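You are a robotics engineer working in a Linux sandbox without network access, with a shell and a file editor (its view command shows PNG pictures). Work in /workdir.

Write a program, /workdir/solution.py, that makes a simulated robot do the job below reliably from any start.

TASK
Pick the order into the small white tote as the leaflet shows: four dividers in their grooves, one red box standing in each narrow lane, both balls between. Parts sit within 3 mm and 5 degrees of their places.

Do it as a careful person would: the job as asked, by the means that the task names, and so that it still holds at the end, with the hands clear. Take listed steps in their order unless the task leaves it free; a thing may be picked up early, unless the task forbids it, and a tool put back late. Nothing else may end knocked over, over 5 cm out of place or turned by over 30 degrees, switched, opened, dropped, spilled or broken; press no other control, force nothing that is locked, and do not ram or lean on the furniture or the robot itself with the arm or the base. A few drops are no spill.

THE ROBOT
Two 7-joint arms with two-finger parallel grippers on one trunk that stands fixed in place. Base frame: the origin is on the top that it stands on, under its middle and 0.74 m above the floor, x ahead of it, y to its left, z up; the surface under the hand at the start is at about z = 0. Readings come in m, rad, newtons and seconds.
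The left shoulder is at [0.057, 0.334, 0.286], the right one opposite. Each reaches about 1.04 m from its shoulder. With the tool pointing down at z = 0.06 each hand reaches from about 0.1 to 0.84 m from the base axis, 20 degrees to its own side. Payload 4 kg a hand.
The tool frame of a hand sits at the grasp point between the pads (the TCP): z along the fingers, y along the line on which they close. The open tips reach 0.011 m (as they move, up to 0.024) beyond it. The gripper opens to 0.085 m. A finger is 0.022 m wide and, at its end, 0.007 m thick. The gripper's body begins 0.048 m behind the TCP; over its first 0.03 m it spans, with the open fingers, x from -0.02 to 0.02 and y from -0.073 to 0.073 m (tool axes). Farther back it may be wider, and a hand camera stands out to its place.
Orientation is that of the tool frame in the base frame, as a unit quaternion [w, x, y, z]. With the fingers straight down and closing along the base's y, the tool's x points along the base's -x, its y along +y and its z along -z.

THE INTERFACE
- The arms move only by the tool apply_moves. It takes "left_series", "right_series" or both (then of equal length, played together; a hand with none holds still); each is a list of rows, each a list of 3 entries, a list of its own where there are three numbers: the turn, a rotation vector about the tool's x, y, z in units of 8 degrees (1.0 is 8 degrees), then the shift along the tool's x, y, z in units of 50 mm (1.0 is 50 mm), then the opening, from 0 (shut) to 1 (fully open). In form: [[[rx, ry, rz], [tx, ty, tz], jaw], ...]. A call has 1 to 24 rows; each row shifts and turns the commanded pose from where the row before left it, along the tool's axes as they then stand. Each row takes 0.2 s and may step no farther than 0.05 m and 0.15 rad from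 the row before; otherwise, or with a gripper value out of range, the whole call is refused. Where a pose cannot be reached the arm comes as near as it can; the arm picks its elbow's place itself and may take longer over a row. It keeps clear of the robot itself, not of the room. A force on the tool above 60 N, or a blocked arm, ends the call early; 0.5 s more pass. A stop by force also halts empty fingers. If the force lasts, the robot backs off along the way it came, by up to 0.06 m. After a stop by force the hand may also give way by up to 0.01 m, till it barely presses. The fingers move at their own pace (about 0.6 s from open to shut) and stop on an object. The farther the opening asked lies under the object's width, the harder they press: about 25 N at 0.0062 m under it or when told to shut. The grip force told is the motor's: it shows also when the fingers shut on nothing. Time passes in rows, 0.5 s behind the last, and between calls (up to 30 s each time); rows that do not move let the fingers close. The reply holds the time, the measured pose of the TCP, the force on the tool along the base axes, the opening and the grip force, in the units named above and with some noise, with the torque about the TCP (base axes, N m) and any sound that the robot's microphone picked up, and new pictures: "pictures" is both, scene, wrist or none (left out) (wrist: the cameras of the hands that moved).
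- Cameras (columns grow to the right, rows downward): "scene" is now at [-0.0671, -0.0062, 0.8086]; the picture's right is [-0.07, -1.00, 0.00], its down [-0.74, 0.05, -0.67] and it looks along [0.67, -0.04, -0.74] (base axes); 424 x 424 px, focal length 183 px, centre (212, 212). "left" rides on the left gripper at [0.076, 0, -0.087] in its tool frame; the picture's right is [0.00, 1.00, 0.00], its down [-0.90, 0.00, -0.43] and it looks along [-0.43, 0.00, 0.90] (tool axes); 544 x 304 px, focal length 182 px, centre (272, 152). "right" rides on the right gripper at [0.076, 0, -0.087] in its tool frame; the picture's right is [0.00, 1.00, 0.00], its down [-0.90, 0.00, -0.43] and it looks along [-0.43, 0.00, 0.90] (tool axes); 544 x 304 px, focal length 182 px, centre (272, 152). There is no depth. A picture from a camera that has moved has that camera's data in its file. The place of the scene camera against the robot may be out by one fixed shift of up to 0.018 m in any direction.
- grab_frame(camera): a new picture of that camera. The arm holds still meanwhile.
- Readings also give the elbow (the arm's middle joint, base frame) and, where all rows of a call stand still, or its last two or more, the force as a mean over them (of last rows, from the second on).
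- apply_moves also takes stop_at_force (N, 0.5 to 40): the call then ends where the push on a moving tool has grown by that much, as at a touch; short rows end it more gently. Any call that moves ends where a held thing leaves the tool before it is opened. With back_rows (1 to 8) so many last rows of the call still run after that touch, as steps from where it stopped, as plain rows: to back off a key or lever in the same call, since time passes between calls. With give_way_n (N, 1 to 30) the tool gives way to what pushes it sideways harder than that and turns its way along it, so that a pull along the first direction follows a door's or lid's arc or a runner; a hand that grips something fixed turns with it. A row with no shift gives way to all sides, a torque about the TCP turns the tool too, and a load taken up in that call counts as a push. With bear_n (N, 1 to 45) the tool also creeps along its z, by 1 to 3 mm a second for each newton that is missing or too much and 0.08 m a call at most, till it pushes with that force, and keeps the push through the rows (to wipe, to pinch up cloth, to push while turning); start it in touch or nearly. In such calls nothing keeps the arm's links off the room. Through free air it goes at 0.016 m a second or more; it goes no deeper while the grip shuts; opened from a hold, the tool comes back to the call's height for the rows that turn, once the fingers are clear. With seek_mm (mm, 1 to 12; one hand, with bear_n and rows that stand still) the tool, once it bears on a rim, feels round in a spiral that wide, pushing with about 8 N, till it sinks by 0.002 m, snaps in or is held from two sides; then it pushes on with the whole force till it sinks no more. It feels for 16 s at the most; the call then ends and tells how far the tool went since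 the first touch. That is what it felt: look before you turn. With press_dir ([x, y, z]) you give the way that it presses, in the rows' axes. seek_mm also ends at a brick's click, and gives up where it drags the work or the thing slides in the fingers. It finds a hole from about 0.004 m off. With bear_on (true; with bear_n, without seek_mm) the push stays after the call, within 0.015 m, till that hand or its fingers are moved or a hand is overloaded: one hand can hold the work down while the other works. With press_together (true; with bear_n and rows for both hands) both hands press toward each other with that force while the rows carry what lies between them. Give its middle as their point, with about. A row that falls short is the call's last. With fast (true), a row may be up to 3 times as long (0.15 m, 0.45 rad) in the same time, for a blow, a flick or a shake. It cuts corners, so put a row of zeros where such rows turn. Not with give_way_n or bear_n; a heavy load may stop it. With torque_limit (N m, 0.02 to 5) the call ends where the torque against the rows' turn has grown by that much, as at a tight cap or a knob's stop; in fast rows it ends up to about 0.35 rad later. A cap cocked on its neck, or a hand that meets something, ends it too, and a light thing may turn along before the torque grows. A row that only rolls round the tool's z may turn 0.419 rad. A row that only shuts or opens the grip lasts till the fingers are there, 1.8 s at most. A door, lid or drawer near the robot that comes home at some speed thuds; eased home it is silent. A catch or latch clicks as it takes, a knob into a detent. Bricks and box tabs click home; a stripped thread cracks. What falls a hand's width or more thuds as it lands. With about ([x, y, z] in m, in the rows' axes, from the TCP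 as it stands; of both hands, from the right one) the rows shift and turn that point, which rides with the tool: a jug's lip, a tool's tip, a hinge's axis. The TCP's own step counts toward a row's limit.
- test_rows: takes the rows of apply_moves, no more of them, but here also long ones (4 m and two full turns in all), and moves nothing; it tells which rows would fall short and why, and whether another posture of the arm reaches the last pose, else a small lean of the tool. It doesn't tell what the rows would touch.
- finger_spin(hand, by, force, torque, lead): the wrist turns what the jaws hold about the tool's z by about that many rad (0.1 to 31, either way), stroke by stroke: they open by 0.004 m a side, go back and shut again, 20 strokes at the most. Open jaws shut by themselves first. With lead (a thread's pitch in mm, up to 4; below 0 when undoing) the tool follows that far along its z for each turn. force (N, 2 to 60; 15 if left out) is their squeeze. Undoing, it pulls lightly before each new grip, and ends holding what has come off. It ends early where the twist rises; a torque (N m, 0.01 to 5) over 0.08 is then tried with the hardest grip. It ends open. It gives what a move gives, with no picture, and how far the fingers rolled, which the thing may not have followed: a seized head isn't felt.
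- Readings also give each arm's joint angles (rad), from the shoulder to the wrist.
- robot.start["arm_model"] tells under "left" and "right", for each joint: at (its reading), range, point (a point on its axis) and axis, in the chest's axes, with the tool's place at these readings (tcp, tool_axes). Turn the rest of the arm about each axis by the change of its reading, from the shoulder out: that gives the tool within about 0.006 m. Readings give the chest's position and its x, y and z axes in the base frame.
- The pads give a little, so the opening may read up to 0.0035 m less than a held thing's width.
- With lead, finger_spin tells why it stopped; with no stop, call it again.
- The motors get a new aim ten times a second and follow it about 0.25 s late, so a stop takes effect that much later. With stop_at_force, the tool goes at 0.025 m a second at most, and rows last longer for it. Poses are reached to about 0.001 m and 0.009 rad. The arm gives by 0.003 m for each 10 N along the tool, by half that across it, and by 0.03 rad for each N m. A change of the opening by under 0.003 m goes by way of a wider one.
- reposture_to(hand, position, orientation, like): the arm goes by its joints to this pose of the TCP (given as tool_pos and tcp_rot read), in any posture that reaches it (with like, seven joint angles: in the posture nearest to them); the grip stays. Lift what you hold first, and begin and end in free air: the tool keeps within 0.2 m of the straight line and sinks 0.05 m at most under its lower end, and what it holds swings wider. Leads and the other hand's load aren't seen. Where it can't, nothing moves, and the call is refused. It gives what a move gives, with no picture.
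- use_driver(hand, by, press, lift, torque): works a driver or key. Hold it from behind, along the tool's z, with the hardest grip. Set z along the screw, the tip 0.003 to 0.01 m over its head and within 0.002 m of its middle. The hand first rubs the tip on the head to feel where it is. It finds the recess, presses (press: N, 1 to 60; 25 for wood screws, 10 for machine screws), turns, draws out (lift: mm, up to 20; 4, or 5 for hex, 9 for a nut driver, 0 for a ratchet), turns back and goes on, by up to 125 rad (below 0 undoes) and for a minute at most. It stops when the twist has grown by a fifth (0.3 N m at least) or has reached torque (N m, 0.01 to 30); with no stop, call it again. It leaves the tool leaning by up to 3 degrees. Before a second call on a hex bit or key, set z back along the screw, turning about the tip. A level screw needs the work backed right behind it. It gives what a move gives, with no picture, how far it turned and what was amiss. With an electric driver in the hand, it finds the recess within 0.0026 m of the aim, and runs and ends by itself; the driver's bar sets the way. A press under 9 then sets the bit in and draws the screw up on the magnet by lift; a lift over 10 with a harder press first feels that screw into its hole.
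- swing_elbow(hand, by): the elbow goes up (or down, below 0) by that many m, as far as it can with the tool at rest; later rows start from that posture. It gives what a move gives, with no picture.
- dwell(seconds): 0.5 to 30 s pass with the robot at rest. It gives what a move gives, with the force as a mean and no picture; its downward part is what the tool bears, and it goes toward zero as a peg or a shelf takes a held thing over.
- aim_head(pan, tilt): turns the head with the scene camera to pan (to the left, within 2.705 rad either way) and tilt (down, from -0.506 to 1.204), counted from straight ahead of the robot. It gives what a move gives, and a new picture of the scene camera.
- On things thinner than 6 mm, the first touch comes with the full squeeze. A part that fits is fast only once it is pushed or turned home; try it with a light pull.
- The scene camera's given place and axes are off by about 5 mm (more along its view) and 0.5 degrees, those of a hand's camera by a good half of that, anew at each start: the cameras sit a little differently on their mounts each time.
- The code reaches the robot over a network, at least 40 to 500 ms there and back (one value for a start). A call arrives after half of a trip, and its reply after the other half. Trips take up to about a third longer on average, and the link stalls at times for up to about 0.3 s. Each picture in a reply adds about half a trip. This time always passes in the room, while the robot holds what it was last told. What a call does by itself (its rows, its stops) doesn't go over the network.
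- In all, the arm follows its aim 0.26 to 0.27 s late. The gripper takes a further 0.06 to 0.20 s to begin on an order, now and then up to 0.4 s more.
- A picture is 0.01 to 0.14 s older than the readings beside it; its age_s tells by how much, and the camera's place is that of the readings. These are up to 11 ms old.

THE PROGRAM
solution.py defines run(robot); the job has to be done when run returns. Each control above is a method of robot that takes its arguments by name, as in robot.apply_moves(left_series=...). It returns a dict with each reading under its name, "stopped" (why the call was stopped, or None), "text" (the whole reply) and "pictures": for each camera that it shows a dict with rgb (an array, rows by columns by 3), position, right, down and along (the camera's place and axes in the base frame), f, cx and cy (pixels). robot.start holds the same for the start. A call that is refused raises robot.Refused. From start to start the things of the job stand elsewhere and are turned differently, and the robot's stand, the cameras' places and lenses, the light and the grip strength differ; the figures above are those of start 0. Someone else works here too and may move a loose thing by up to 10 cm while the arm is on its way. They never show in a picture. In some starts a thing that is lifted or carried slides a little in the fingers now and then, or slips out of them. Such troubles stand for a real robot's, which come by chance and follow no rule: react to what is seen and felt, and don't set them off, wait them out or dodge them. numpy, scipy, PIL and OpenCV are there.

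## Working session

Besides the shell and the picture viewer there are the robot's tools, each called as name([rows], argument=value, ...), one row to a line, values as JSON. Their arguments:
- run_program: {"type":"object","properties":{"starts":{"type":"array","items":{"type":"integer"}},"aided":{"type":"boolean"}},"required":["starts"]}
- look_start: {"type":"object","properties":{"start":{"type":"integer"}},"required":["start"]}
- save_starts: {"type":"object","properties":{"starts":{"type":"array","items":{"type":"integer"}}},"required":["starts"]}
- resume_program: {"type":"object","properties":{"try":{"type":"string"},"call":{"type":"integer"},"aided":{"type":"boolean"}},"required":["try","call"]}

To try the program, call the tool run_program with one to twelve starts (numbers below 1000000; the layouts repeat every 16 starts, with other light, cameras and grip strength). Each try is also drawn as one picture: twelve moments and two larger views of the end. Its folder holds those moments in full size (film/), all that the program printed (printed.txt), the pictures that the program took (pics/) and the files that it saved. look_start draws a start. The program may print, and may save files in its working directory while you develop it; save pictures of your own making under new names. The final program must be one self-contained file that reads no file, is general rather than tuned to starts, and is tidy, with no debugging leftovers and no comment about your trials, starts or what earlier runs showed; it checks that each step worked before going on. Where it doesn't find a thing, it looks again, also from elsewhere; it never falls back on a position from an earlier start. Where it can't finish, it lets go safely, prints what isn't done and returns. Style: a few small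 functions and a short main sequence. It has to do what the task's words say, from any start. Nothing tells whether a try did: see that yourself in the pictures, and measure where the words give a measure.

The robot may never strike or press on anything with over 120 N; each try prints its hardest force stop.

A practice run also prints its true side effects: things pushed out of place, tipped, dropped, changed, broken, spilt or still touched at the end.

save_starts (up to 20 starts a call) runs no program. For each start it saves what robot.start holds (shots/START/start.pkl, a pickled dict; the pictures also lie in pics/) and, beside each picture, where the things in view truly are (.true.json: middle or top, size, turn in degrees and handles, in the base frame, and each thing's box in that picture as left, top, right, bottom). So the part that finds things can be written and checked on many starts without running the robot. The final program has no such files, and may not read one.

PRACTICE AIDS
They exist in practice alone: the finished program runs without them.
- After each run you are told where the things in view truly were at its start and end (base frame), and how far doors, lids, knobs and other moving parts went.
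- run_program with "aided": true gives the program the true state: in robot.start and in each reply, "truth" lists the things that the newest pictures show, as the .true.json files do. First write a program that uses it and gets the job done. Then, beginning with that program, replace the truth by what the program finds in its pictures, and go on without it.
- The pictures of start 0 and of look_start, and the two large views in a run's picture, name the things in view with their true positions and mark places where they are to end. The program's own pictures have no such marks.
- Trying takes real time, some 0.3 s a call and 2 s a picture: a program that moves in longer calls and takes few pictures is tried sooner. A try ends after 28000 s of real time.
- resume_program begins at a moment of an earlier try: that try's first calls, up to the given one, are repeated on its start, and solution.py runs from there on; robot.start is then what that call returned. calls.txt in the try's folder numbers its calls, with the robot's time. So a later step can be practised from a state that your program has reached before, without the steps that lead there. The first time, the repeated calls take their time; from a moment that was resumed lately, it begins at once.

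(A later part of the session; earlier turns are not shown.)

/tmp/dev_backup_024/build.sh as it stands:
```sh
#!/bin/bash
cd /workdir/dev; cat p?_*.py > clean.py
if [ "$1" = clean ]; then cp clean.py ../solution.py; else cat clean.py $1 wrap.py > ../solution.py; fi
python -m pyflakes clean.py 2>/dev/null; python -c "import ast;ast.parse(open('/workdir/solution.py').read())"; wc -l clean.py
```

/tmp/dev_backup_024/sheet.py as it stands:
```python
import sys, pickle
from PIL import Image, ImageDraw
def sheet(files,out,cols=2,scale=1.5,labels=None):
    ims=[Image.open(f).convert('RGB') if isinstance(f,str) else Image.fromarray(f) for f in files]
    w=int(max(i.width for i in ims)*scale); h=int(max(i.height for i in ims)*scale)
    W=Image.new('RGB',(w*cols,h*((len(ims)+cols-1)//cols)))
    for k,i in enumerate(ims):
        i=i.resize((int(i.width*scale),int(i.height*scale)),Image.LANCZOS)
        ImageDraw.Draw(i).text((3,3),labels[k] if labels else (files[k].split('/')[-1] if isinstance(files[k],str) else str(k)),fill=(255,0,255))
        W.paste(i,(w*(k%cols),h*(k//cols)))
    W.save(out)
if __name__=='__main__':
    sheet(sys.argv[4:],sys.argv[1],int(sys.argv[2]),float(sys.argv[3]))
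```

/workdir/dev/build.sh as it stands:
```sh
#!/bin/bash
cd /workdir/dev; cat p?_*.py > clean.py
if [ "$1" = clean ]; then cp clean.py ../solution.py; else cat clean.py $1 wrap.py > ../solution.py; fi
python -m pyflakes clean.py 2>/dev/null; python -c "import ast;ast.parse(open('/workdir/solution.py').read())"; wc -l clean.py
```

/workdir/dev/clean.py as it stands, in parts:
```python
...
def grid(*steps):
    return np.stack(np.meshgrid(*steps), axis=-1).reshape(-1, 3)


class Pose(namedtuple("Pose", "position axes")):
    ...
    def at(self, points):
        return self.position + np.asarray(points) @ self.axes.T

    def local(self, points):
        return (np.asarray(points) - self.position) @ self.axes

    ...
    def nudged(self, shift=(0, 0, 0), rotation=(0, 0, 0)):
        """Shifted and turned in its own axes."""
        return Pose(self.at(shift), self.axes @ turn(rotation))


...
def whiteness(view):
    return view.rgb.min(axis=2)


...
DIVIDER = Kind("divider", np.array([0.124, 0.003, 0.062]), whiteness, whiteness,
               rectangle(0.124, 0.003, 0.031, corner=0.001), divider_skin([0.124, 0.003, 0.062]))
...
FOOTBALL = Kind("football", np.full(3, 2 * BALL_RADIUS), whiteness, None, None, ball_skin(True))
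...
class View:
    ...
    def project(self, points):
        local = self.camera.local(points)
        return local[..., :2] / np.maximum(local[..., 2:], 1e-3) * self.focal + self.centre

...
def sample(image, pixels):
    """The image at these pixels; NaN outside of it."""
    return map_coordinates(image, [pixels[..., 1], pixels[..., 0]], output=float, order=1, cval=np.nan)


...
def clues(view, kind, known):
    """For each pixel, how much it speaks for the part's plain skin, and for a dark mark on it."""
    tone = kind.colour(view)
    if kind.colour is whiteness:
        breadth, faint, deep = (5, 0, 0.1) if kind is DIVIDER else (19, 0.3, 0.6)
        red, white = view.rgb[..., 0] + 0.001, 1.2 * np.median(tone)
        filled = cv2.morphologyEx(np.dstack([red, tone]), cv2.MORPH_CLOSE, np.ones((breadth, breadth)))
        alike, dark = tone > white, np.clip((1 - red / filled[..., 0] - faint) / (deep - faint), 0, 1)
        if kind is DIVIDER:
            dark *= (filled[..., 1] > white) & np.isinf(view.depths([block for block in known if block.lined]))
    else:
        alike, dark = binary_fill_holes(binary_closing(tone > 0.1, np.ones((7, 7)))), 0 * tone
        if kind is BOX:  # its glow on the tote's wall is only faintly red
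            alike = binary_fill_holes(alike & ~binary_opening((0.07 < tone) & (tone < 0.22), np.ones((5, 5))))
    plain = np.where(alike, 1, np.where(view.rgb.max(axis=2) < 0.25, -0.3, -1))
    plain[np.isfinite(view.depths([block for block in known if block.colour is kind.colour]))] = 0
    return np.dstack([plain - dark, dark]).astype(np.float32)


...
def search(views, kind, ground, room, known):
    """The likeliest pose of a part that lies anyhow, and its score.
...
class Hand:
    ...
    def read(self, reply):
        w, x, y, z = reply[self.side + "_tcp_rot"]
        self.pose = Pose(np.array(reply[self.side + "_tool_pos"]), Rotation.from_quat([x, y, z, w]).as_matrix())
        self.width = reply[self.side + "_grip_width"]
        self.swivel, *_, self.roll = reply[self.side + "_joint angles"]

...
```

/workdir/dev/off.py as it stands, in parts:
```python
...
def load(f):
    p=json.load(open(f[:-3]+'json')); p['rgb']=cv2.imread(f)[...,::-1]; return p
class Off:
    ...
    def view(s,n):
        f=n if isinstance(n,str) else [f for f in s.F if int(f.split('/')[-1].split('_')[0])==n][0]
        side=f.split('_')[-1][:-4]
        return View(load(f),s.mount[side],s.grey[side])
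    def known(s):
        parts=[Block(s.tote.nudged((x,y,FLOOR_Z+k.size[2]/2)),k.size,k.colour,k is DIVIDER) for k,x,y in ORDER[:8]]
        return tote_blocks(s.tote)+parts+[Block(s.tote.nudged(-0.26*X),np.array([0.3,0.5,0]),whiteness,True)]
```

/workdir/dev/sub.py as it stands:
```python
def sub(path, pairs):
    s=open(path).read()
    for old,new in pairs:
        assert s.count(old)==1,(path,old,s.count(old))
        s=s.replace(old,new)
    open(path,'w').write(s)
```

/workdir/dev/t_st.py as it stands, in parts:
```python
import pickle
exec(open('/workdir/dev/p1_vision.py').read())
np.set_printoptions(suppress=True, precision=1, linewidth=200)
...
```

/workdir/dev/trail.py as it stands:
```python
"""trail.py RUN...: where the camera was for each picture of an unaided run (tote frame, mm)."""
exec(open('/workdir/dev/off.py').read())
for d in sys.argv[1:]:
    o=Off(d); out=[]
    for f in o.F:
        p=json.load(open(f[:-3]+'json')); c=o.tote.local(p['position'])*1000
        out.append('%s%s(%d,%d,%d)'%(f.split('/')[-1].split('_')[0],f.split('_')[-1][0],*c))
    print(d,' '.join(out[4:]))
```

View /workdir/dev/s1.png

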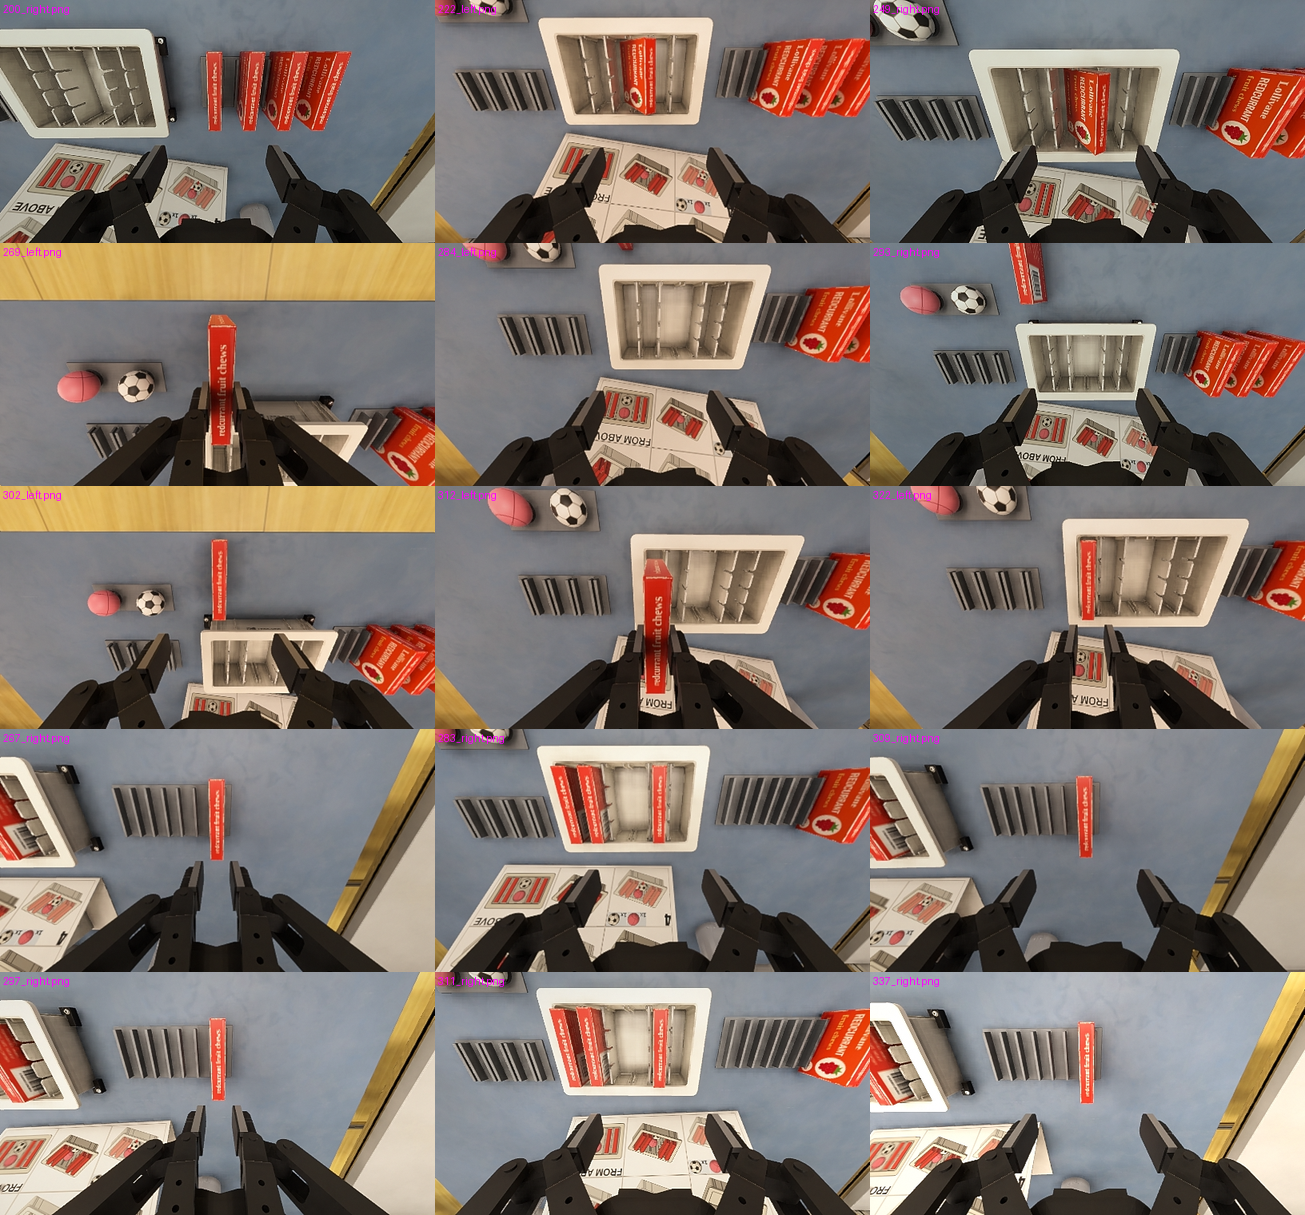

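```bash
cd /workdir
cat > dev/t_sheen.py <<'E'
exec(open('/workdir/dev/off.py').read())
import pickle
res={}
for d in sorted(glob.glob('/workdir/runs/03[019]_start*')):
    o=Off(d.split('/')[-1]); C=[(f,o.tote.local(json.load(open(f[:-3]+'json'))['position'])) for f in o.F]
    far=[i for i in range(len(C)-5) if abs(C[i][1][1]-.17)<.02 and abs(C[i+1][1][1]-.27)<.02 and abs(C[i+2][1][1]-.37)<.02 and abs(C[i][1][2]-.33)<.02]
    if len(far)<2: print(d,'skip'); continue
    i,j=far[0],far[-1]
    sh=[]
    for k in (i+1,i+3,i+4):
        v=o.view(C[k][0]); t=whiteness(v); P=v.project(o.tote.at(grid(np.arange(.16,.22,.005),np.arange(.05,.35,.005),0)))
        sh.append(np.nanmean(np.where(np.isnan(sample(t,P)),np.nan,sample(t,P)>1.2*np.median(t))))
    res[d.split('/')[-1]]=(round(float(np.nanmean(sh)),2),[c[0] for c in C[i:i+6]],[c[0] for c in C[j:j+6]])
pickle.dump(res,open('/workdir/dev/sheen.pkl','wb'))
print(sorted([(v[0],k[9:]) for k,v in res.items()],reverse=True))
E
time python dev/t_sheen.py 2>&1 | tail -5; cat dev/cases.py
```

```text
/workdir/runs/031_start120 skip
[(0.77, '129'), (0.68, '125'), (0.59, '130'), (0.35, '104'), (0.24, '134'), (0.22, '133'), (0.14, '103'), (0.1, '102'), (0.04, '105'), (0.02, '122'), (0.02, '121'), (0.02, '115'), (0.01, '111'), (0.01, '100'), (0.0, '135'), (0.0, '132'), (0.0, '131'), (0.0, '128'), (0.0, '127'), (0.0, '126'), (0.0, '124'), (0.0, '123'), (0.0, '119'), (0.0, '118'), (0.0, '117'), (0.0, '116'), (0.0, '114'), (0.0, '113'), (0.0, '112'), (0.0, '110'), (0.0, '109'), (0.0, '108'), (0.0, '107'), (0.0, '106'), (0.0, '101')]
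from lib import *
def cases(pattern='013_*'):
    for d in sorted(glob.glob('/workdir/runs/'+pattern)):
        r=Run(d.split('/')[-1]); last=None; done=False
        for l in r.log:
            m=re.search(r'pic (\d+) (\w+)',l)
            if m: last=int(m[1])
            m=re.search(r'DROP (divider|red box|football|pink ball) at',l)
            if m:
                if not done: list(r.calibrate()); done=True
                yield r,m[1],list(range(last-4,last+1))
if __name__=='__main__':
    C=list(cases())
    for k,out in (('divider','/tmp/a.png'),('red box','/tmp/b.png')):
        sel=[(r,i) for r,kk,i in C if kk==k]
        sheet([r.pics[i[1]]['pic']['rgb'][:230,102:442] for r,i in sel],out,4 if k=='divider' else 5,1.3 if k=='divider' else 1.05,['%s %d'%(r.name[4:],i[1]) for r,i in sel])
real	3m22.929s
user	3m3.141s
sys	0m1.389s
```

```bash
cd /workdir/dev && python - <<'E'
from sub import sub
sub('p1_vision.py',[("""        alike, dark = tone > white, np.clip((1 - red / filled[..., 0] - faint) / (deep - faint), 0, 1)
""","""        sheen = cv2.morphologyEx(tone, cv2.MORPH_OPEN, np.ones((71, 71)))  # broader than any part
        alike = tone > np.maximum(white, 1.15 * sheen)
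        dark = np.clip((1 - red / filled[..., 0] - faint) / (deep - faint), 0, 1)
""")])
E
cat p?_*.py > clean.py
cat > t_sheen2.py <<'E'
exec(open('/workdir/dev/off.py').read())
import pickle
res=pickle.load(open('/workdir/dev/sheen.pkl','rb'))
for n in sys.argv[1:]:
    d=[k for k in res if k.endswith('start'+n)][0]; o=Off(d); _,A,B=res[d]; A=[o.view(f) for f in A]; B=[o.view(f) for f in B]; out=[]
    def go(tag,V,kind,g,room):
        p,s=search(V,kind,o.tote.nudged([*g,0]),room,o.known()); out.append('%s %.2f (%d,%d)'%(tag,s,*(o.tote.local(p.position)[:2]*1000)))
    go('far',A[:3],FOOTBALL,(.03,.27),(.14,.15,.03)); go('close',A[3:],FOOTBALL,(.12,.22),(.06,.06,.03))
    go('noball',A[3:],FOOTBALL,(.15,.1),(.06,.06,.03)); go('nodiv',A[3:],DIVIDER,(.17,.12),(.06,.06,.03))
    print(n,' | '.join(out),flush=True)
E
(OMP_NUM_THREADS=1 SRC=/workdir/solution_v3.py python t_sheen2.py 129 125 130 128 > /tmp/old.txt 2>&1 &) ; OMP_NUM_THREADS=1 python t_sheen2.py 129 125 130 128 > /tmp/new.txt 2>&1; sleep 8; echo old; cat /tmp/old.txt; echo new; cat /tmp/new.txt
```

```text
old
129 far 0.20 (110,144) | close 0.80 (119,217) | noball 0.32 (152,80) | nodiv 0.38 (162,81)
125 far 0.57 (120,220) | close 0.80 (119,219) | noball -0.00 (205,159) | nodiv 0.16 (207,154)
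130 far 0.51 (120,219) | close 0.81 (120,220) | noball -0.09 (209,159) | nodiv 0.10 (218,175)
128 far 0.41 (119,221) | close 0.74 (118,221) | noball -0.51 (209,40) | nodiv -0.01 (228,66)
new
129 far 0.55 (119,218) | close 0.80 (119,218) | noball -0.17 (209,151) | nodiv 0.11 (222,175)
125 far 0.60 (119,218) | close 0.80 (119,219) | noball -0.57 (209,40) | nodiv -0.01 (223,66)
130 far 0.51 (120,220) | close 0.83 (121,220) | noball -0.48 (209,158) | nodiv 0.00 (229,174)
128 far 0.40 (120,221) | close 0.75 (118,220) | noball -0.51 (209,41) | nodiv -0.01 (229,70)
```

```bash
cd /workdir/dev && head -12 lib.py; cp p1_vision.py /tmp/p1_new.py; mkdir -p /tmp/olddev && cp lib.py cases.py t_part.py sheet.py /tmp/olddev/; grep -n "p1_\|clean\|p?_" lib.py
```

```text
import pickle, re, sys, glob, time
exec(open('/workdir/dev/p1_vision.py').read())
from sheet import sheet
np.set_printoptions(suppress=True,precision=1,linewidth=180)
class Run:
    def __init__(s,name):
        s.name=name; s.pics=pickle.load(open(f'/workdir/runs/{name}/pics.pkl','rb')); s.log=open(f'/workdir/runs/{name}/log.txt').read().split('\n')
        s.mount={'left':np.zeros(6),'right':np.zeros(6)}; s.fits=[]; last=None
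        for l in s.log:
            m=re.search(r'pic (\d+) (\w+)',l)
            if m: last=int(m[1])
            m=re.match(r'\s*[\d.]+ (fit|spot) (tote|divider|red box|football|pink ball)',l)
2:exec(open('/workdir/dev/p1_vision.py').read())
```

```bash
cd /tmp/olddev && sed -i 's#/workdir/dev/p1_vision.py#/workdir/dev/v3/p1_vision.py#' lib.py && (OMP_NUM_THREADS=1 python t_part.py divider > /tmp/old.txt 2>&1 &); cd /workdir/dev && OMP_NUM_THREADS=1 python t_part.py divider > /tmp/new.txt 2>&1; sleep 10; echo old; cut -c1-110 /tmp/old.txt; echo new; cut -c1-110 /tmp/new.txt
```

```text
old
start18 10 divider 1.32 [-47. 158.   4.] err [-0.9  1.4  0.8] tilt 5 85 26s
start19 8 divider 0.96 [  0. -52.  34.] err [ 1.5 -0.6  3. ] tilt 25 95 25s
start20 10 divider 0.95 [ -1. -15.  36.] err [ 16.7 -23.2   3.3] tilt 28 90 24s
start23 12 divider 1.11 [  4. 149.   9.] err [ 0.3 -0.3  0.6] tilt 13 76 24s
start26 12 divider 0.86 [ 0. 67. 29.] err [ 0.1 -0.4  2.2] tilt 18 90 24s
start28 12 divider 1.30 [-22. 150.   4.] err [0.4 0.2 5.8] tilt 8 85 24s
new
start18 10 divider 1.32 [-47. 158.   4.] err [-0.5  0.6  2.1] tilt 3 85 26s
start19 8 divider 0.96 [  0. -52.  34.] err [ 1.4 -0.7  2.6] tilt 25 95 26s
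start20 10 divider 0.95 [ -1. -15.  36.] err [ 16.9 -23.3   2.6] tilt 29 90 24s
start23 12 divider 1.11 [  4. 149.   9.] err [ 0.4 -0.2  0.7] tilt 12 76 25s
start26 12 divider 0.86 [ 0. 67. 29.] err [  0.4 -29.4   1.2] tilt 18 90 23s
start28 12 divider 1.30 [-22. 150.   4.] err [0.3 0.2 6.1] tilt 9 85 25s
```

```bash
cd /workdir; ls shots | wc -l; ls shots/1000 shots/1000/pics; cat > dev/t_rank.py <<'E'
import cv2, numpy as np, glob
out=[]
for d in sorted(glob.glob('/workdir/shots/1???')):
    r=[]
    for cam in ('left','right'):
        f=glob.glob(d+'/pics/*%s.png'%cam)[0]; im=cv2.GaussianBlur(cv2.imread(f).astype(np.float32)/255,(0,0),1); t=im.min(axis=2)
        op=cv2.morphologyEx(t,cv2.MORPH_OPEN,np.ones((41,41)))[:170]
        b,g,rd=im[:170].transpose(2,0,1); blue=(b-rd)>-0.03
        r.append(np.percentile(op[blue],98)/np.median(t) if blue.sum()>2000 else 0)
    out.append((round(float(max(r)),2),int(d[-4:])))
out.sort(reverse=True); print(out[:30]); print(np.median([o[0] for o in out]))
for n in (129,125,130,128,101):
    d=glob.glob('/workdir/runs/03?_start%d'%n)[0]; r=[]
    for cam in ('left','right'):
        im=cv2.GaussianBlur(cv2.imread(d+'/pics/000_%s.png'%cam).astype(np.float32)/255,(0,0),1); t=im.min(axis=2)
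        op=cv2.morphologyEx(t,cv2.MORPH_OPEN,np.ones((41,41)))[:170]; b,g,rd=im[:170].transpose(2,0,1); blue=(b-rd)>-0.03
        r.append(round(float(np.percentile(op[blue],98)/np.median(t)),2))
    print(n,r)
E
python dev/t_rank.py; cat dev/wrap.py
```

```text
124
shots/1000:
pics
start.pkl

shots/1000/pics:
000_left.json
000_left.png
000_left.true.json
000_right.json
000_right.png
000_right.true.json
000_scene.json
000_scene.png
000_scene.true.json
[(1.88, 1018), (1.74, 1022), (1.74, 1006), (1.73, 1068), (1.73, 1060), (1.72, 1008), (1.71, 1096), (1.65, 1084), (1.65, 1029), (1.65, 1000), (1.64, 1051), (1.64, 1012), (1.62, 1082), (1.6, 1076), (1.59, 1044), (1.57, 1036), (1.57, 1023), (1.55, 1025), (1.54, 1035), (1.54, 1027), (1.52, 1047), (1.47, 1080), (1.46, 1093), (1.46, 1007), (1.43, 1041), (1.42, 1031), (1.4, 1052), (1.39, 1013), (1.37, 1064), (1.37, 1003)]
1.23
129 [1.11, 1.5]
125 [1.09, 1.14]
130 [1.2, 1.22]
128 [1.61, 1.4]
101 [1.15, 1.1]


# ======== development logging only ========
import pickle as _pk, functools as _ft, traceback as _tb, time as _tm
np.set_printoptions(suppress=True, precision=1, linewidth=200)
_log = open("log.txt", "w"); _S = {"truth": {}, "t": 0, "pics": [], "elbow": 1, "force": 0, "ev": [], "calls": 0}
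def _say(*a, out=False):
    print("%6.1f" % _S["t"], *a, file=_log, flush=True)
    if out: print("%6.1f" % _S["t"], *a)
class _Spy:
    def __init__(s, r): s.r = r; s.start = r.start; s.Refused = r.Refused; s.note(r.start, "start")
    def note(s, rep, name):
        _S["t"] = rep.get("time_s", _S["t"]); _S["calls"] += name != "start"
        if rep.get("truth") is not None: _S["truth"] = rep["truth"]
        for side in ("left", "right"):
            if side + "_elbow" in rep: _S["elbow"] = min(_S["elbow"], rep[side + "_elbow"][2])
        if "left_tool_pos" in rep: _S["state"] = {k: v for k, v in rep.items() if k not in ("pictures", "truth", "text")}
        extra = [l for l in (rep.get("text") or "").split("\n") if l and not l.startswith(("stops so far", "left_", "right_", "time_s", "chest", "head", "left joints", "right joints"))]
        if name != "grab_frame" and name != "start" and extra:
            e = " | ".join(extra); _say("   TEXT", e[:260] if "as much as was asked" not in e else "touch")
            for k in ("left the tool", "out of reach", "blocked", "itself", "60 N"):
                if k in e and (k != "60 N" or k in (rep.get("stopped") or "")): _S["ev"].append(k.split()[-1])
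        if name in ("grab_frame", "aim_head"):
            for cam, p in rep["pictures"].items():
                _S["pics"].append({"cam": cam, "pic": p, "truth": rep.get("truth"), "t": _S["t"], "state": _S.get("state")})
            _say("   pic", len(_S["pics"]) - 1, cam)
    def __getattr__(s, name):
        def call(**k):
            rep = getattr(s.r, name)(**k)
            if name != "test_rows": s.note(rep, name)
            return rep
        return call
def _near(kind, pose):
    key = {"pink ball": "toy ball"}.get(kind.name, kind.name)
    c = [t for t in _S["truth"] if key in t["name"]]
    if not c: return ""
    t = min(c, key=lambda t: np.linalg.norm((pose.position - t["centre"])[:2]))
    return "err %s yaw %.1f tilt %s" % ((pose.position - t["centre"] + (0.038 * Z if kind is TOTE else 0)) * 1000, (heading_of(pose.axes) / DEG - t["yaw"] + 45) % 90 - 45, t["tilt"])
def _loc(p): return _S["packer"].tote.local(p) * 1000 if _S["packer"].tote else p * 1000
_fit, _spot, _move, _search = fit, spot, Hand.move, search
def fit(views, kind, pose, **k):
    r = _fit(views, kind, pose, **k)
    _say("fit", kind.name, r[0].position * 1000, "%.2f" % (heading_of(r[0].axes) / DEG), "seen %.2f" % r[1], "moved", (r[0].position - pose.position) * 1000, _near(kind, r[0]), *([k["mount"] * 1000] if k.get("mount") is not None else []))
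    return r
def spot(views, kind, middle, **k):
    t0 = _tm.process_time(); r = _spot(views, kind, middle, **k)
    _say("spot", kind.name, "%.1fs" % (_tm.process_time() - t0), [(round(s, 2), *np.round(p.position[:2] * 1000).astype(int).tolist(), round(heading_of(p.axes) / DEG)) for s, p in r])
    return r
def search(views, kind, ground, room, known):
    t0 = _tm.process_time(); p, s = _search(views, kind, ground, room, known)
    _S["pics"][-1]["search"] = (len(views), kind.name, tuple(ground), room, [(tuple(b[0]), b[1], b[2] and b[2].__name__, b[3]) for b in known], tuple(p), s)
    _say("search", kind.name, "%.2f" % s, "at", _loc(p.position), "up", (_S["packer"].tote.axes.T @ p.axes[:, 2]).round(2).tolist() if not is_ball(kind) else "", _near(kind, p), "room", room, "%.0fs" % (_tm.process_time() - t0))
    return p, s
_ff = fit_football
def fit_football(views, pose):
    p = _ff(views, pose); _say("polish football", _loc(p.position), _near(FOOTBALL, p)); return p
def _lmove(s, position, axes=None, **k):
    try: return _move(s, position, axes, **k)
    finally:
        st = _S["state"]; _say("  ", "#%d" % _S["calls"], s.side[0], _loc(np.array(position)), "err", (s.pose.position - position) * 1000, "w %.1f" % (s.width * 1000), "j7 %.2f" % s.roll, "F", np.array(st[s.side + "_force"]), k.get("stop_at_force") or "", "bear" * ("bear_n" in k))
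Hand.move = _lmove
def _trace(cls, name, show=None):
    f = getattr(cls, name)
    def g(s, *a, **k):
        _say(">", name, "#%d" % _S["calls"], *[x.name if isinstance(x, Kind) else x.side if isinstance(x, Hand) else x for x in a if isinstance(x, (Kind, Hand, float))])
        if show: _S["ev"].append(show)
        try: r = f(s, *a, **k)
        except Slipped:
            if name in ("put", "hand_over", "set_down"): _S["ev"].append("SLIP(%s)" % name); _say("SLIP")
            raise
        if name == "take" and r is None: _S["ev"].append("miss")
        if name == "sits" and not r: _S["ev"].append("off%s" % np.round(a[1].seen_from(s.tote.nudged(a[2])).position * 1000).astype(int).tolist())
        if name == "choose": _say("   grasp", r and (_loc(r.tips.position), (s.tote.axes.T @ r.tips.axes[:, 2]).round(2).tolist(), round(r.opening, 3), r.width, "part at", r.part.local(r.tips.position) * 1000))
        if name == "pack": _S["ev"].append(a[0].name[0].upper())
        return r
    setattr(cls, name, g)
for _n, _w in (("pack", None), ("put", None), ("sits", None), ("choose", None), ("set_down", "bench"), ("hand_over", "over"), ("drag_clear", "drag"), ("roll", "roll"), ("nudge", "nudge"), ("shift_box", "shift"), ("fetch_fallen", "fallen")): _trace(Packer, _n, _w)
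_trace(Hand, "take")
_sj = Hand.set_jaws
def _lsj(s, opening):
    import sys
    if sys._getframe(1).f_code.co_name == "set_down":
        s.look(); c = [t for t in _S["truth"] if "box" in t["name"] and abs(_loc(t["centre"])[0] - 170) < 70]
        _say("   HELD", [(_loc(t["centre"]), t["tilt"], t["yaw"]) for t in c])
    return _sj(s, opening)
Hand.set_jaws = _lsj
_fh = fit_hanging_box
def fit_hanging_box(view, tool, held):
    r = _fh(view, tool, held); a = Rotation.from_matrix(r.axes @ held.axes.T).as_rotvec()[0] / DEG
    _say("hang %.0f" % a, _near(BOX, tool.carrying(r))); _S["ev"].append("hang%.0f" % a); return r
def _state(tag):
    tr = _S["truth"]; T = [t for t in tr if "tote" in t["name"]]
    if not T or _S.get("packer") is None or _S["packer"].tote is None: return
    tote = upright(np.array(T[0]["centre"]) * [1, 1, 0], _S["packer"].heading); o = []
    for t in tr:
        if "tote" in t["name"] or "leaf" in t["name"]: continue
        q = tote.local(t["centre"]); kind = [k for k in (DIVIDER, BOX, FOOTBALL) if k.name in t["name"]] or [PINK_BALL]
        e = min((q - [x, y, FLOOR_Z + k.size[2] / 2] for k, x, y in ORDER if k is kind[0]), key=np.linalg.norm) * 1000
        o.append(kind[0].name[0] + ("%.0f" % np.linalg.norm(e) if np.linalg.norm(e) < 2.4 else str(np.round(e).astype(int).tolist())))
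    _say(tag, *o, out=True)
_init = Packer.__init__
def _linit(s, robot): _S["packer"] = s; _init(s, robot)
Packer.__init__ = _linit
_run = run
def run(robot):
    try: _run(_Spy(robot))
    except Exception: print(_tb.format_exc()[-700:])
    _say("EV", " ".join(_S["ev"])[:420], "elbow %.2f" % _S["elbow"], out=True)
    try:
        p = _S["packer"]; h = p.hand_for(p.tote.position)
        h.look_at(p.tote.position, 0.4, h.easy(pointing_down(p.heading))); _state("END"); h.park()
    except Exception: print(_tb.format_exc()[-300:])
    _pk.dump(_S["pics"], open("pics.pkl", "wb"))
```

```bash
cd /workdir && dev/build.sh clean && awk 'length>120{print FILENAME": "FNR": "length}' solution.py; diff solution_v3.py solution.py; cp solution.py solution_v4.py; mkdir -p dev/v4 && cp dev/p?_*.py dev/v4/
```

```text
1075 clean.py
297c297,299
<         alike, dark = tone > white, np.clip((1 - red / filled[..., 0] - faint) / (deep - faint), 0, 1)
---
>         sheen = cv2.morphologyEx(tone, cv2.MORPH_OPEN, np.ones((71, 71)))  # broader than any part
>         alike = tone > np.maximum(white, 1.15 * sheen)
>         dark = np.clip((1 - red / filled[..., 0] - faint) / (deep - faint), 0, 1)
```

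run_program(starts=[129,136,137,138,139,140,141,142,143,144,145,146])

```text
start 129: the program ran to its end; ended at 770 s after 366 calls; force stops 0; side effects: none; picture: runs/040_start129/film.png
truly, at the start (base frame, m): short divider middle [0.44, 0.309, 0.036], turned 90.0 degrees; short divider middle [0.44, 0.351, 0.036], turned 90.0 degrees; short divider middle [0.44, 0.399, 0.036], turned 90.0 degrees; short divider middle [0.44, 0.441, 0.036], turned 90.0 degrees; small red box middle [0.475, -0.272, 0.05], turned -180.0 degrees; small red box middle [0.475, -0.217, 0.05], turned -180.0 degrees; small red box middle [0.475, -0.162, 0.05], turned -180.0 degrees; small red box middle [0.475, -0.107, 0.05], turned -180.0 degrees; toy football middle [0.595, 0.32, 0.029], turned 100.0 degrees; toy ball middle [0.595, 0.41, 0.029], turned 100.0 degrees; small order tote middle [0.475, 0.1, 0.038], turned 90.0 degrees; leaflet middle [0.197, -0.021, 0.133], turned 100.0 degrees
truly, at the end (base frame, m): short divider middle [0.474, 0.136, 0.036], turned 90.0 degrees; short divider middle [0.475, 0.066, 0.036], turned 90.0 degrees; small red box middle [0.475, 0.015, 0.05], turned 180.0 degrees; small red box middle [0.475, 0.047, 0.05], turned 180.0 degrees; small red box middle [0.474, 0.153, 0.05], turned 180.0 degrees; small red box middle [0.475, 0.189, 0.05], turned -180.0 degrees; toy football middle [0.503, 0.101, 0.03], turned 100.0 degrees; toy ball middle [0.446, 0.101, 0.03], turned 100.0 degrees

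start 136: the program ran to its end; ended at 790 s after 409 calls; force stops 0; side effects: none; picture: runs/040_start136/film.png
truly, at the start (base frame, m): short divider middle [0.44, 0.209, 0.036], turned 90.0 degrees; short divider middle [0.44, 0.251, 0.036], turned 90.0 degrees; short divider middle [0.44, 0.299, 0.036], turned 90.0 degrees; short divider middle [0.44, 0.341, 0.036], turned 90.0 degrees; small red box middle [0.475, -0.373, 0.05], turned 180.0 degrees; small red box middle [0.475, -0.318, 0.05], turned 180.0 degrees; small red box middle [0.475, -0.263, 0.05], turned 180.0 degrees; small red box middle [0.475, -0.208, 0.05], turned 180.0 degrees; toy football middle [0.595, 0.22, 0.029], turned 100.0 degrees; toy ball middle [0.595, 0.31, 0.029], turned 100.0 degrees; small order tote middle [0.475, 0.0, 0.038], turned 90.0 degrees; leaflet middle [0.208, 0.033, 0.133], turned 97.0 degrees
truly, at the end (base frame, m): short divider middle [0.476, 0.034, 0.036], turned 90.0 degrees; short divider middle [0.477, -0.035, 0.036], turned 89.0 degrees; small red box middle [0.476, -0.088, 0.05], turned 180.0 degrees; small red box middle [0.476, -0.051, 0.05], turned 180.0 degrees; small red box middle [0.476, 0.052, 0.05], turned 180.0 degrees; small red box middle [0.478, 0.088, 0.05], turned 180.0 degrees; toy football middle [0.504, -0.001, 0.03], turned 91.0 degrees; toy ball middle [0.447, 0.0, 0.03], turned 99.0 degrees

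start 137: the program ran to its end; ended at 720 s after 388 calls; force stops 0; side effects: none; picture: runs/040_start137/film.png
truly, at the start (base frame, m): short divider middle [0.44, 0.309, 0.036], turned 90.0 degrees; short divider middle [0.44, 0.351, 0.036], turned 90.0 degrees; short divider middle [0.44, 0.399, 0.036], turned 90.0 degrees; short divider middle [0.44, 0.441, 0.036], turned 90.0 degrees; small red box middle [0.475, -0.272, 0.05], turned -180.0 degrees; small red box middle [0.475, -0.217, 0.05], turned -180.0 degrees; small red box middle [0.475, -0.162, 0.05], turned -180.0 degrees; small red box middle [0.475, -0.107, 0.05], turned -180.0 degrees; toy football middle [0.595, 0.32, 0.029], turned 100.0 degrees; toy ball middle [0.595, 0.41, 0.029], turned 100.0 degrees; leaflet middle [0.215, -0.02, 0.133], turned 108.0 degrees; small order tote middle [0.475, 0.1, 0.038], turned 90.0 degrees
truly, at the end (base frame, m): short divider middle [0.474, 0.136, 0.036], turned 90.0 degrees; short divider middle [0.475, 0.065, 0.036], turned 90.0 degrees; small red box middle [0.474, 0.013, 0.05], turned -179.0 degrees; small red box middle [0.475, 0.047, 0.05], turned -179.0 degrees; small red box middle [0.474, 0.153, 0.05], turned -180.0 degrees; small red box middle [0.475, 0.189, 0.05], turned -180.0 degrees; toy football middle [0.504, 0.1, 0.03], turned 100.0 degrees; toy ball middle [0.446, 0.101, 0.03], turned 100.0 degrees

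start 138: the program ran to its end; ended at 744 s after 354 calls; force stops 0; side effects: none; picture: runs/040_start138/film.png
truly, at the start (base frame, m): short divider middle [0.44, 0.309, 0.036], turned 90.0 degrees; short divider middle [0.44, 0.351, 0.036], turned 90.0 degrees; short divider middle [0.44, 0.399, 0.036], turned 90.0 degrees; short divider middle [0.44, 0.441, 0.036], turned 90.0 degrees; small red box middle [0.475, -0.272, 0.05], turned -180.0 degrees; small red box middle [0.475, -0.217, 0.05], turned -180.0 degrees; small red box middle [0.475, -0.162, 0.05], turned -180.0 degrees; small red box middle [0.475, -0.107, 0.05], turned -180.0 degrees; toy football middle [0.595, 0.32, 0.029], turned 100.0 degrees; toy ball middle [0.595, 0.41, 0.029], turned 100.0 degrees; small order tote middle [0.475, 0.1, 0.038], turned 90.0 degrees; leaflet middle [0.197, -0.012, 0.133], turned 102.0 degrees
truly, at the end (base frame, m): short divider middle [0.475, 0.136, 0.036], turned 90.0 degrees; short divider middle [0.475, 0.066, 0.036], turned 90.0 degrees; small red box middle [0.476, 0.013, 0.05], turned -180.0 degrees; small red box middle [0.475, 0.048, 0.05], turned 180.0 degrees; small red box middle [0.475, 0.154, 0.05], turned -180.0 degrees; small red box middle [0.476, 0.188, 0.05], turned 180.0 degrees; toy football middle [0.505, 0.101, 0.03], turned 99.0 degrees; toy ball middle [0.446, 0.101, 0.03], turned 100.0 degrees

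start 139: the program ran to its end; ended at 908 s after 445 calls; force stops 0; side effects: none; picture: runs/040_start139/film.png
truly, at the start (base frame, m): short divider middle [0.44, 0.209, 0.036], turned 90.0 degrees; short divider middle [0.44, 0.251, 0.036], turned 90.0 degrees; short divider middle [0.44, 0.299, 0.036], turned 90.0 degrees; short divider middle [0.44, 0.341, 0.036], turned 90.0 degrees; small red box middle [0.475, -0.372, 0.05], turned -180.0 degrees; small red box middle [0.475, -0.317, 0.05], turned -180.0 degrees; small red box middle [0.475, -0.262, 0.05], turned -180.0 degrees; small red box middle [0.475, -0.207, 0.05], turned -180.0 degrees; toy football middle [0.595, 0.22, 0.029], turned 100.0 degrees; toy ball middle [0.595, 0.31, 0.029], turned 100.0 degrees; small order tote middle [0.475, 0.0, 0.038], turned 90.0 degrees; leaflet middle [0.212, 0.048, 0.133], turned 85.0 degrees
truly, at the end (base frame, m): short divider middle [0.476, 0.072, 0.036], turned 90.0 degrees; short divider middle [0.477, 0.037, 0.036], turned 90.0 degrees; short divider middle [0.477, -0.033, 0.036], turned 90.0 degrees; small red box middle [0.475, -0.085, 0.05], turned 180.0 degrees; small red box middle [0.476, -0.05, 0.05], turned 179.0 degrees; small red box middle [0.475, 0.053, 0.05], turned 180.0 degrees; small red box middle [0.477, 0.089, 0.05], turned 180.0 degrees; toy football middle [0.506, 0.002, 0.03], turned 100.0 degrees; toy ball middle [0.447, 0.002, 0.03], turned 100.0 degrees

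start 140: the program ran to its end; ended at 737 s after 448 calls; force stops 0; side effects: none; picture: runs/040_start140/film.png
truly, at the start (base frame, m): short divider middle [0.44, 0.209, 0.036], turned 90.0 degrees; short divider middle [0.44, 0.251, 0.036], turned 90.0 degrees; short divider middle [0.44, 0.299, 0.036], turned 90.0 degrees; short divider middle [0.44, 0.341, 0.036], turned 90.0 degrees; small red box middle [0.475, -0.373, 0.05], turned 180.0 degrees; small red box middle [0.475, -0.318, 0.05], turned 180.0 degrees; small red box middle [0.475, -0.263, 0.05], turned 180.0 degrees; small red box middle [0.475, -0.208, 0.05], turned 180.0 degrees; toy football middle [0.595, 0.22, 0.029], turned 100.0 degrees; toy ball middle [0.595, 0.31, 0.029], turned 100.0 degrees; small order tote middle [0.475, 0.0, 0.038], turned 90.0 degrees; leaflet middle [0.202, -0.014, 0.133], turned 79.0 degrees
truly, at the end (base frame, m): short divider middle [0.475, 0.072, 0.036], turned 90.0 degrees; short divider middle [0.476, 0.038, 0.036], turned 90.0 degrees; short divider middle [0.476, -0.033, 0.036], turned 90.0 degrees; small red box middle [0.477, -0.085, 0.05], turned -180.0 degrees; small red box middle [0.475, -0.049, 0.05], turned -180.0 degrees; small red box middle [0.476, 0.054, 0.05], turned -180.0 degrees; small red box middle [0.476, 0.09, 0.05], turned -180.0 degrees; toy football middle [0.505, 0.003, 0.03], turned 100.0 degrees; toy ball middle [0.447, 0.003, 0.03], turned 100.0 degrees

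start 141: the program ran to its end; ended at 719 s after 339 calls; force stops 0; side effects: none; picture: runs/040_start141/film.png
truly, at the start (base frame, m): short divider middle [0.44, 0.109, 0.036], turned 90.0 degrees; short divider middle [0.44, 0.151, 0.036], turned 90.0 degrees; short divider middle [0.44, 0.199, 0.036], turned 90.0 degrees; short divider middle [0.44, 0.241, 0.036], turned 90.0 degrees; small red box middle [0.475, -0.472, 0.05], turned -180.0 degrees; small red box middle [0.475, -0.417, 0.05], turned -180.0 degrees; small red box middle [0.475, -0.362, 0.05], turned -180.0 degrees; small red box middle [0.475, -0.307, 0.05], turned -180.0 degrees; toy football middle [0.595, 0.12, 0.029], turned 100.0 degrees; toy ball middle [0.595, 0.21, 0.029], turned 100.0 degrees; leaflet middle [0.224, 0.022, 0.133], turned 89.0 degrees; small order tote middle [0.475, -0.1, 0.038], turned 90.0 degrees
truly, at the end (base frame, m): short divider middle [0.475, -0.029, 0.036], turned 90.0 degrees; short divider middle [0.475, -0.17, 0.036], turned 90.0 degrees; short divider middle [0.476, -0.064, 0.036], turned 90.0 degrees; small red box middle [0.475, -0.472, 0.05], turned -180.0 degrees; small red box middle [0.475, -0.417, 0.05], turned -180.0 degrees; small red box middle [0.475, -0.362, 0.05], turned -180.0 degrees; small red box middle [0.475, -0.307, 0.05], turned -180.0 degrees; toy football middle [0.595, 0.12, 0.029], turned 100.0 degrees; toy ball middle [0.595, 0.21, 0.029], turned 100.0 degrees
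Stopped: no divider is to be found. Not packed: divider, red box, red box, red box, red box, football, pink ball

start 142: the program ran to its end; ended at 804 s after 412 calls; force stops 0; side effects: none; picture: runs/040_start142/film.png
truly, at the start (base frame, m): short divider middle [0.44, 0.309, 0.036], turned 90.0 degrees; short divider middle [0.44, 0.351, 0.036], turned 90.0 degrees; short divider middle [0.44, 0.399, 0.036], turned 90.0 degrees; short divider middle [0.44, 0.441, 0.036], turned 90.0 degrees; small red box middle [0.475, -0.272, 0.05], turned -180.0 degrees; small red box middle [0.475, -0.217, 0.05], turned -180.0 degrees; small red box middle [0.475, -0.162, 0.05], turned -180.0 degrees; small red box middle [0.475, -0.107, 0.05], turned -180.0 degrees; toy football middle [0.595, 0.32, 0.029], turned 100.0 degrees; toy ball middle [0.595, 0.41, 0.029], turned 100.0 degrees; small order tote middle [0.475, 0.1, 0.038], turned 90.0 degrees; leaflet middle [0.214, 0.011, 0.133], turned 85.0 degrees
truly, at the end (base frame, m): short divider middle [0.475, 0.137, 0.036], turned 90.0 degrees; short divider middle [0.475, 0.067, 0.036], turned 90.0 degrees; small red box middle [0.476, 0.013, 0.05], turned -179.0 degrees; small red box middle [0.476, 0.048, 0.05], turned -180.0 degrees; small red box middle [0.475, 0.155, 0.05], turned -180.0 degrees; small red box middle [0.474, 0.19, 0.05], turned -179.0 degrees; toy football middle [0.506, 0.102, 0.03], turned 100.0 degrees; toy ball middle [0.446, 0.103, 0.03], turned 100.0 degrees

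start 143: the program ran to its end; ended at 673 s after 395 calls; force stops 0; side effects: none; picture: runs/040_start143/film.png
truly, at the start (base frame, m): short divider middle [0.44, 0.109, 0.036], turned 90.0 degrees; short divider middle [0.44, 0.151, 0.036], turned 90.0 degrees; short divider middle [0.44, 0.199, 0.036], turned 90.0 degrees; short divider middle [0.44, 0.241, 0.036], turned 90.0 degrees; small red box middle [0.475, -0.472, 0.05], turned -180.0 degrees; small red box middle [0.475, -0.417, 0.05], turned -180.0 degrees; small red box middle [0.475, -0.362, 0.05], turned -180.0 degrees; small red box middle [0.475, -0.307, 0.05], turned -180.0 degrees; toy football middle [0.595, 0.12, 0.029], turned 100.0 degrees; toy ball middle [0.595, 0.21, 0.029], turned 100.0 degrees; small order tote middle [0.475, -0.1, 0.038], turned 90.0 degrees; leaflet middle [0.208, 0.03, 0.133], turned 80.0 degrees
truly, at the end (base frame, m): short divider middle [0.476, -0.062, 0.036], turned 90.0 degrees; short divider middle [0.477, -0.133, 0.036], turned 90.0 degrees; small red box middle [0.476, -0.184, 0.05], turned 180.0 degrees; small red box middle [0.475, -0.152, 0.05], turned 180.0 degrees; small red box middle [0.476, -0.045, 0.05], turned -180.0 degrees; small red box middle [0.475, -0.011, 0.05], turned 180.0 degrees; toy football middle [0.506, -0.097, 0.03], turned 100.0 degrees; toy ball middle [0.447, -0.097, 0.03], turned 100.0 degrees

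start 144: the program ran to its end; ended at 972 s after 557 calls; force stops 0; side effects: none; picture: runs/040_start144/film.png
truly, at the start (base frame, m): short divider middle [0.44, 0.209, 0.036], turned 90.0 degrees; short divider middle [0.44, 0.251, 0.036], turned 90.0 degrees; short divider middle [0.44, 0.299, 0.036], turned 90.0 degrees; short divider middle [0.44, 0.341, 0.036], turned 90.0 degrees; small red box middle [0.475, -0.372, 0.05], turned -180.0 degrees; small red box middle [0.475, -0.317, 0.05], turned -180.0 degrees; small red box middle [0.475, -0.262, 0.05], turned -180.0 degrees; small red box middle [0.475, -0.207, 0.05], turned -180.0 degrees; toy football middle [0.595, 0.22, 0.029], turned 100.0 degrees; toy ball middle [0.595, 0.31, 0.029], turned 100.0 degrees; small order tote middle [0.475, 0.0, 0.038], turned 90.0 degrees; leaflet middle [0.212, -0.005, 0.133], turned 77.0 degrees
truly, at the end (base frame, m): short divider middle [0.476, 0.071, 0.036], turned 90.0 degrees; short divider middle [0.477, 0.036, 0.036], turned 90.0 degrees; short divider middle [0.476, -0.035, 0.036], turned 90.0 degrees; small red box middle [0.476, -0.087, 0.05], turned -180.0 degrees; small red box middle [0.477, -0.051, 0.05], turned 178.0 degrees; small red box middle [0.476, 0.052, 0.05], turned 180.0 degrees; small red box middle [0.475, 0.088, 0.05], turned 180.0 degrees; toy football middle [0.506, 0.0, 0.03], turned 100.0 degrees; toy ball middle [0.448, 0.001, 0.03], turned 100.0 degrees

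start 145: the program ran to its end; ended at 711 s after 360 calls; force stops 0; side effects: none; picture: runs/040_start145/film.png
truly, at the start (base frame, m): short divider middle [0.44, 0.309, 0.036], turned 90.0 degrees; short divider middle [0.44, 0.351, 0.036], turned 90.0 degrees; short divider middle [0.44, 0.399, 0.036], turned 90.0 degrees; short divider middle [0.44, 0.441, 0.036], turned 90.0 degrees; small red box middle [0.475, -0.273, 0.05], turned 180.0 degrees; small red box middle [0.475, -0.218, 0.05], turned 180.0 degrees; small red box middle [0.475, -0.163, 0.05], turned 180.0 degrees; small red box middle [0.475, -0.108, 0.05], turned 180.0 degrees; toy football middle [0.595, 0.32, 0.029], turned 100.0 degrees; toy ball middle [0.595, 0.41, 0.029], turned 100.0 degrees; leaflet middle [0.197, -0.021, 0.133], turned 100.0 degrees; small order tote middle [0.475, 0.1, 0.038], turned 90.0 degrees
truly, at the end (base frame, m): short divider middle [0.475, 0.134, 0.036], turned 90.0 degrees; short divider middle [0.474, 0.064, 0.036], turned 90.0 degrees; small red box middle [0.475, 0.012, 0.05], turned -180.0 degrees; small red box middle [0.474, 0.047, 0.05], turned -180.0 degrees; small red box middle [0.475, 0.151, 0.05], turned 180.0 degrees; small red box middle [0.475, 0.187, 0.05], turned -180.0 degrees; toy football middle [0.505, 0.099, 0.03], turned 100.0 degrees; toy ball middle [0.446, 0.099, 0.03], turned 100.0 degrees

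start 146: the program ran to its end; ended at 1019 s after 564 calls; force stops 0; side effects: none; picture: runs/040_start146/film.png
truly, at the start (base frame, m): short divider middle [0.39, 0.259, 0.036], turned 90.0 degrees; short divider middle [0.39, 0.301, 0.036], turned 90.0 degrees; short divider middle [0.39, 0.349, 0.036], turned 90.0 degrees; short divider middle [0.39, 0.391, 0.036], turned 90.0 degrees; small red box middle [0.425, -0.322, 0.05], turned -180.0 degrees; small red box middle [0.425, -0.267, 0.05], turned -180.0 degrees; small red box middle [0.425, -0.212, 0.05], turned -180.0 degrees; small red box middle [0.425, -0.157, 0.05], turned -180.0 degrees; toy football middle [0.545, 0.27, 0.029], turned 100.0 degrees; toy ball middle [0.545, 0.36, 0.029], turned 100.0 degrees; small order tote middle [0.425, 0.05, 0.038], turned 90.0 degrees; leaflet middle [0.2, -0.04, 0.133], turned 86.0 degrees
truly, at the end (base frame, m): short divider middle [0.427, 0.121, 0.036], turned 89.0 degrees; short divider middle [0.426, 0.015, 0.036], turned -90.0 degrees; short divider middle [0.426, 0.085, 0.036], turned 90.0 degrees; small red box middle [0.426, -0.037, 0.05], turned 180.0 degrees; small red box middle [0.425, -0.003, 0.05], turned 180.0 degrees; small red box middle [0.425, 0.102, 0.05], turned 179.0 degrees; small red box middle [0.427, 0.137, 0.05], turned -180.0 degrees; toy football middle [0.456, 0.05, 0.03], turned 100.0 degrees; toy ball middle [0.396, 0.051, 0.03], turned 99.0 degrees
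```

```bash
cd /workdir; python dev/trail.py 040_start141
```

```text
040_start141 031l(84,222,366) 034l(84,362,365) 038l(23,211,267) 053l(76,71,258) 068r(44,-81,376) 072r(26,-24,315) 076r(1,38,314) 079r(31,62,275) 083r(58,69,266) 086r(23,250,268) 102r(59,-70,267) 108r(15,-99,330) 111r(123,0,329) 114r(14,98,331) 123l(79,200,366) 126l(79,339,365) 129l(22,302,266) 145r(55,-69,270) 151r(15,-101,330) 154r(122,0,330) 157r(15,98,331) 164l(81,200,367) 168l(79,339,364) 171l(22,306,267) 184l(77,-69,257) 200r(55,-70,269) 205l(22,341,265) 215l(76,36,259) 229r(54,35,270) 235l(79,200,364) 238l(78,337,366) 243l(-21,240,329) 246l(87,341,330) 249l(-20,438,330) 254l(43,169,330) 257l(153,269,329) 260l(44,369,330) 267r(44,-369,331) 270r(153,-271,330) 273r(43,-170,331) 278r(153,-100,330) 281r(265,0,330) 284r(152,97,330) 291l(44,372,330) 294l(153,468,330) 297l(44,569,330) 304r(43,-568,328) 307r(154,-471,330) 310r(43,-370,331) 317l(173,170,330) 320l(284,267,330) 323l(174,371,329) 330r(174,-369,331) 333r(282,-269,330) 336r(173,-171,330) 343l(-65,149,329) 346l(42,249,330) 349l(-64,350,329) 353l(-208,416,304) 357l(-137,356,304) 360l(-207,294,304) 366r(-65,-349,330) 369r(42,-249,331) 373r(-67,-151,331) 377r(-85,-102,330) 380r(23,0,330) 383r(-85,98,330)
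```

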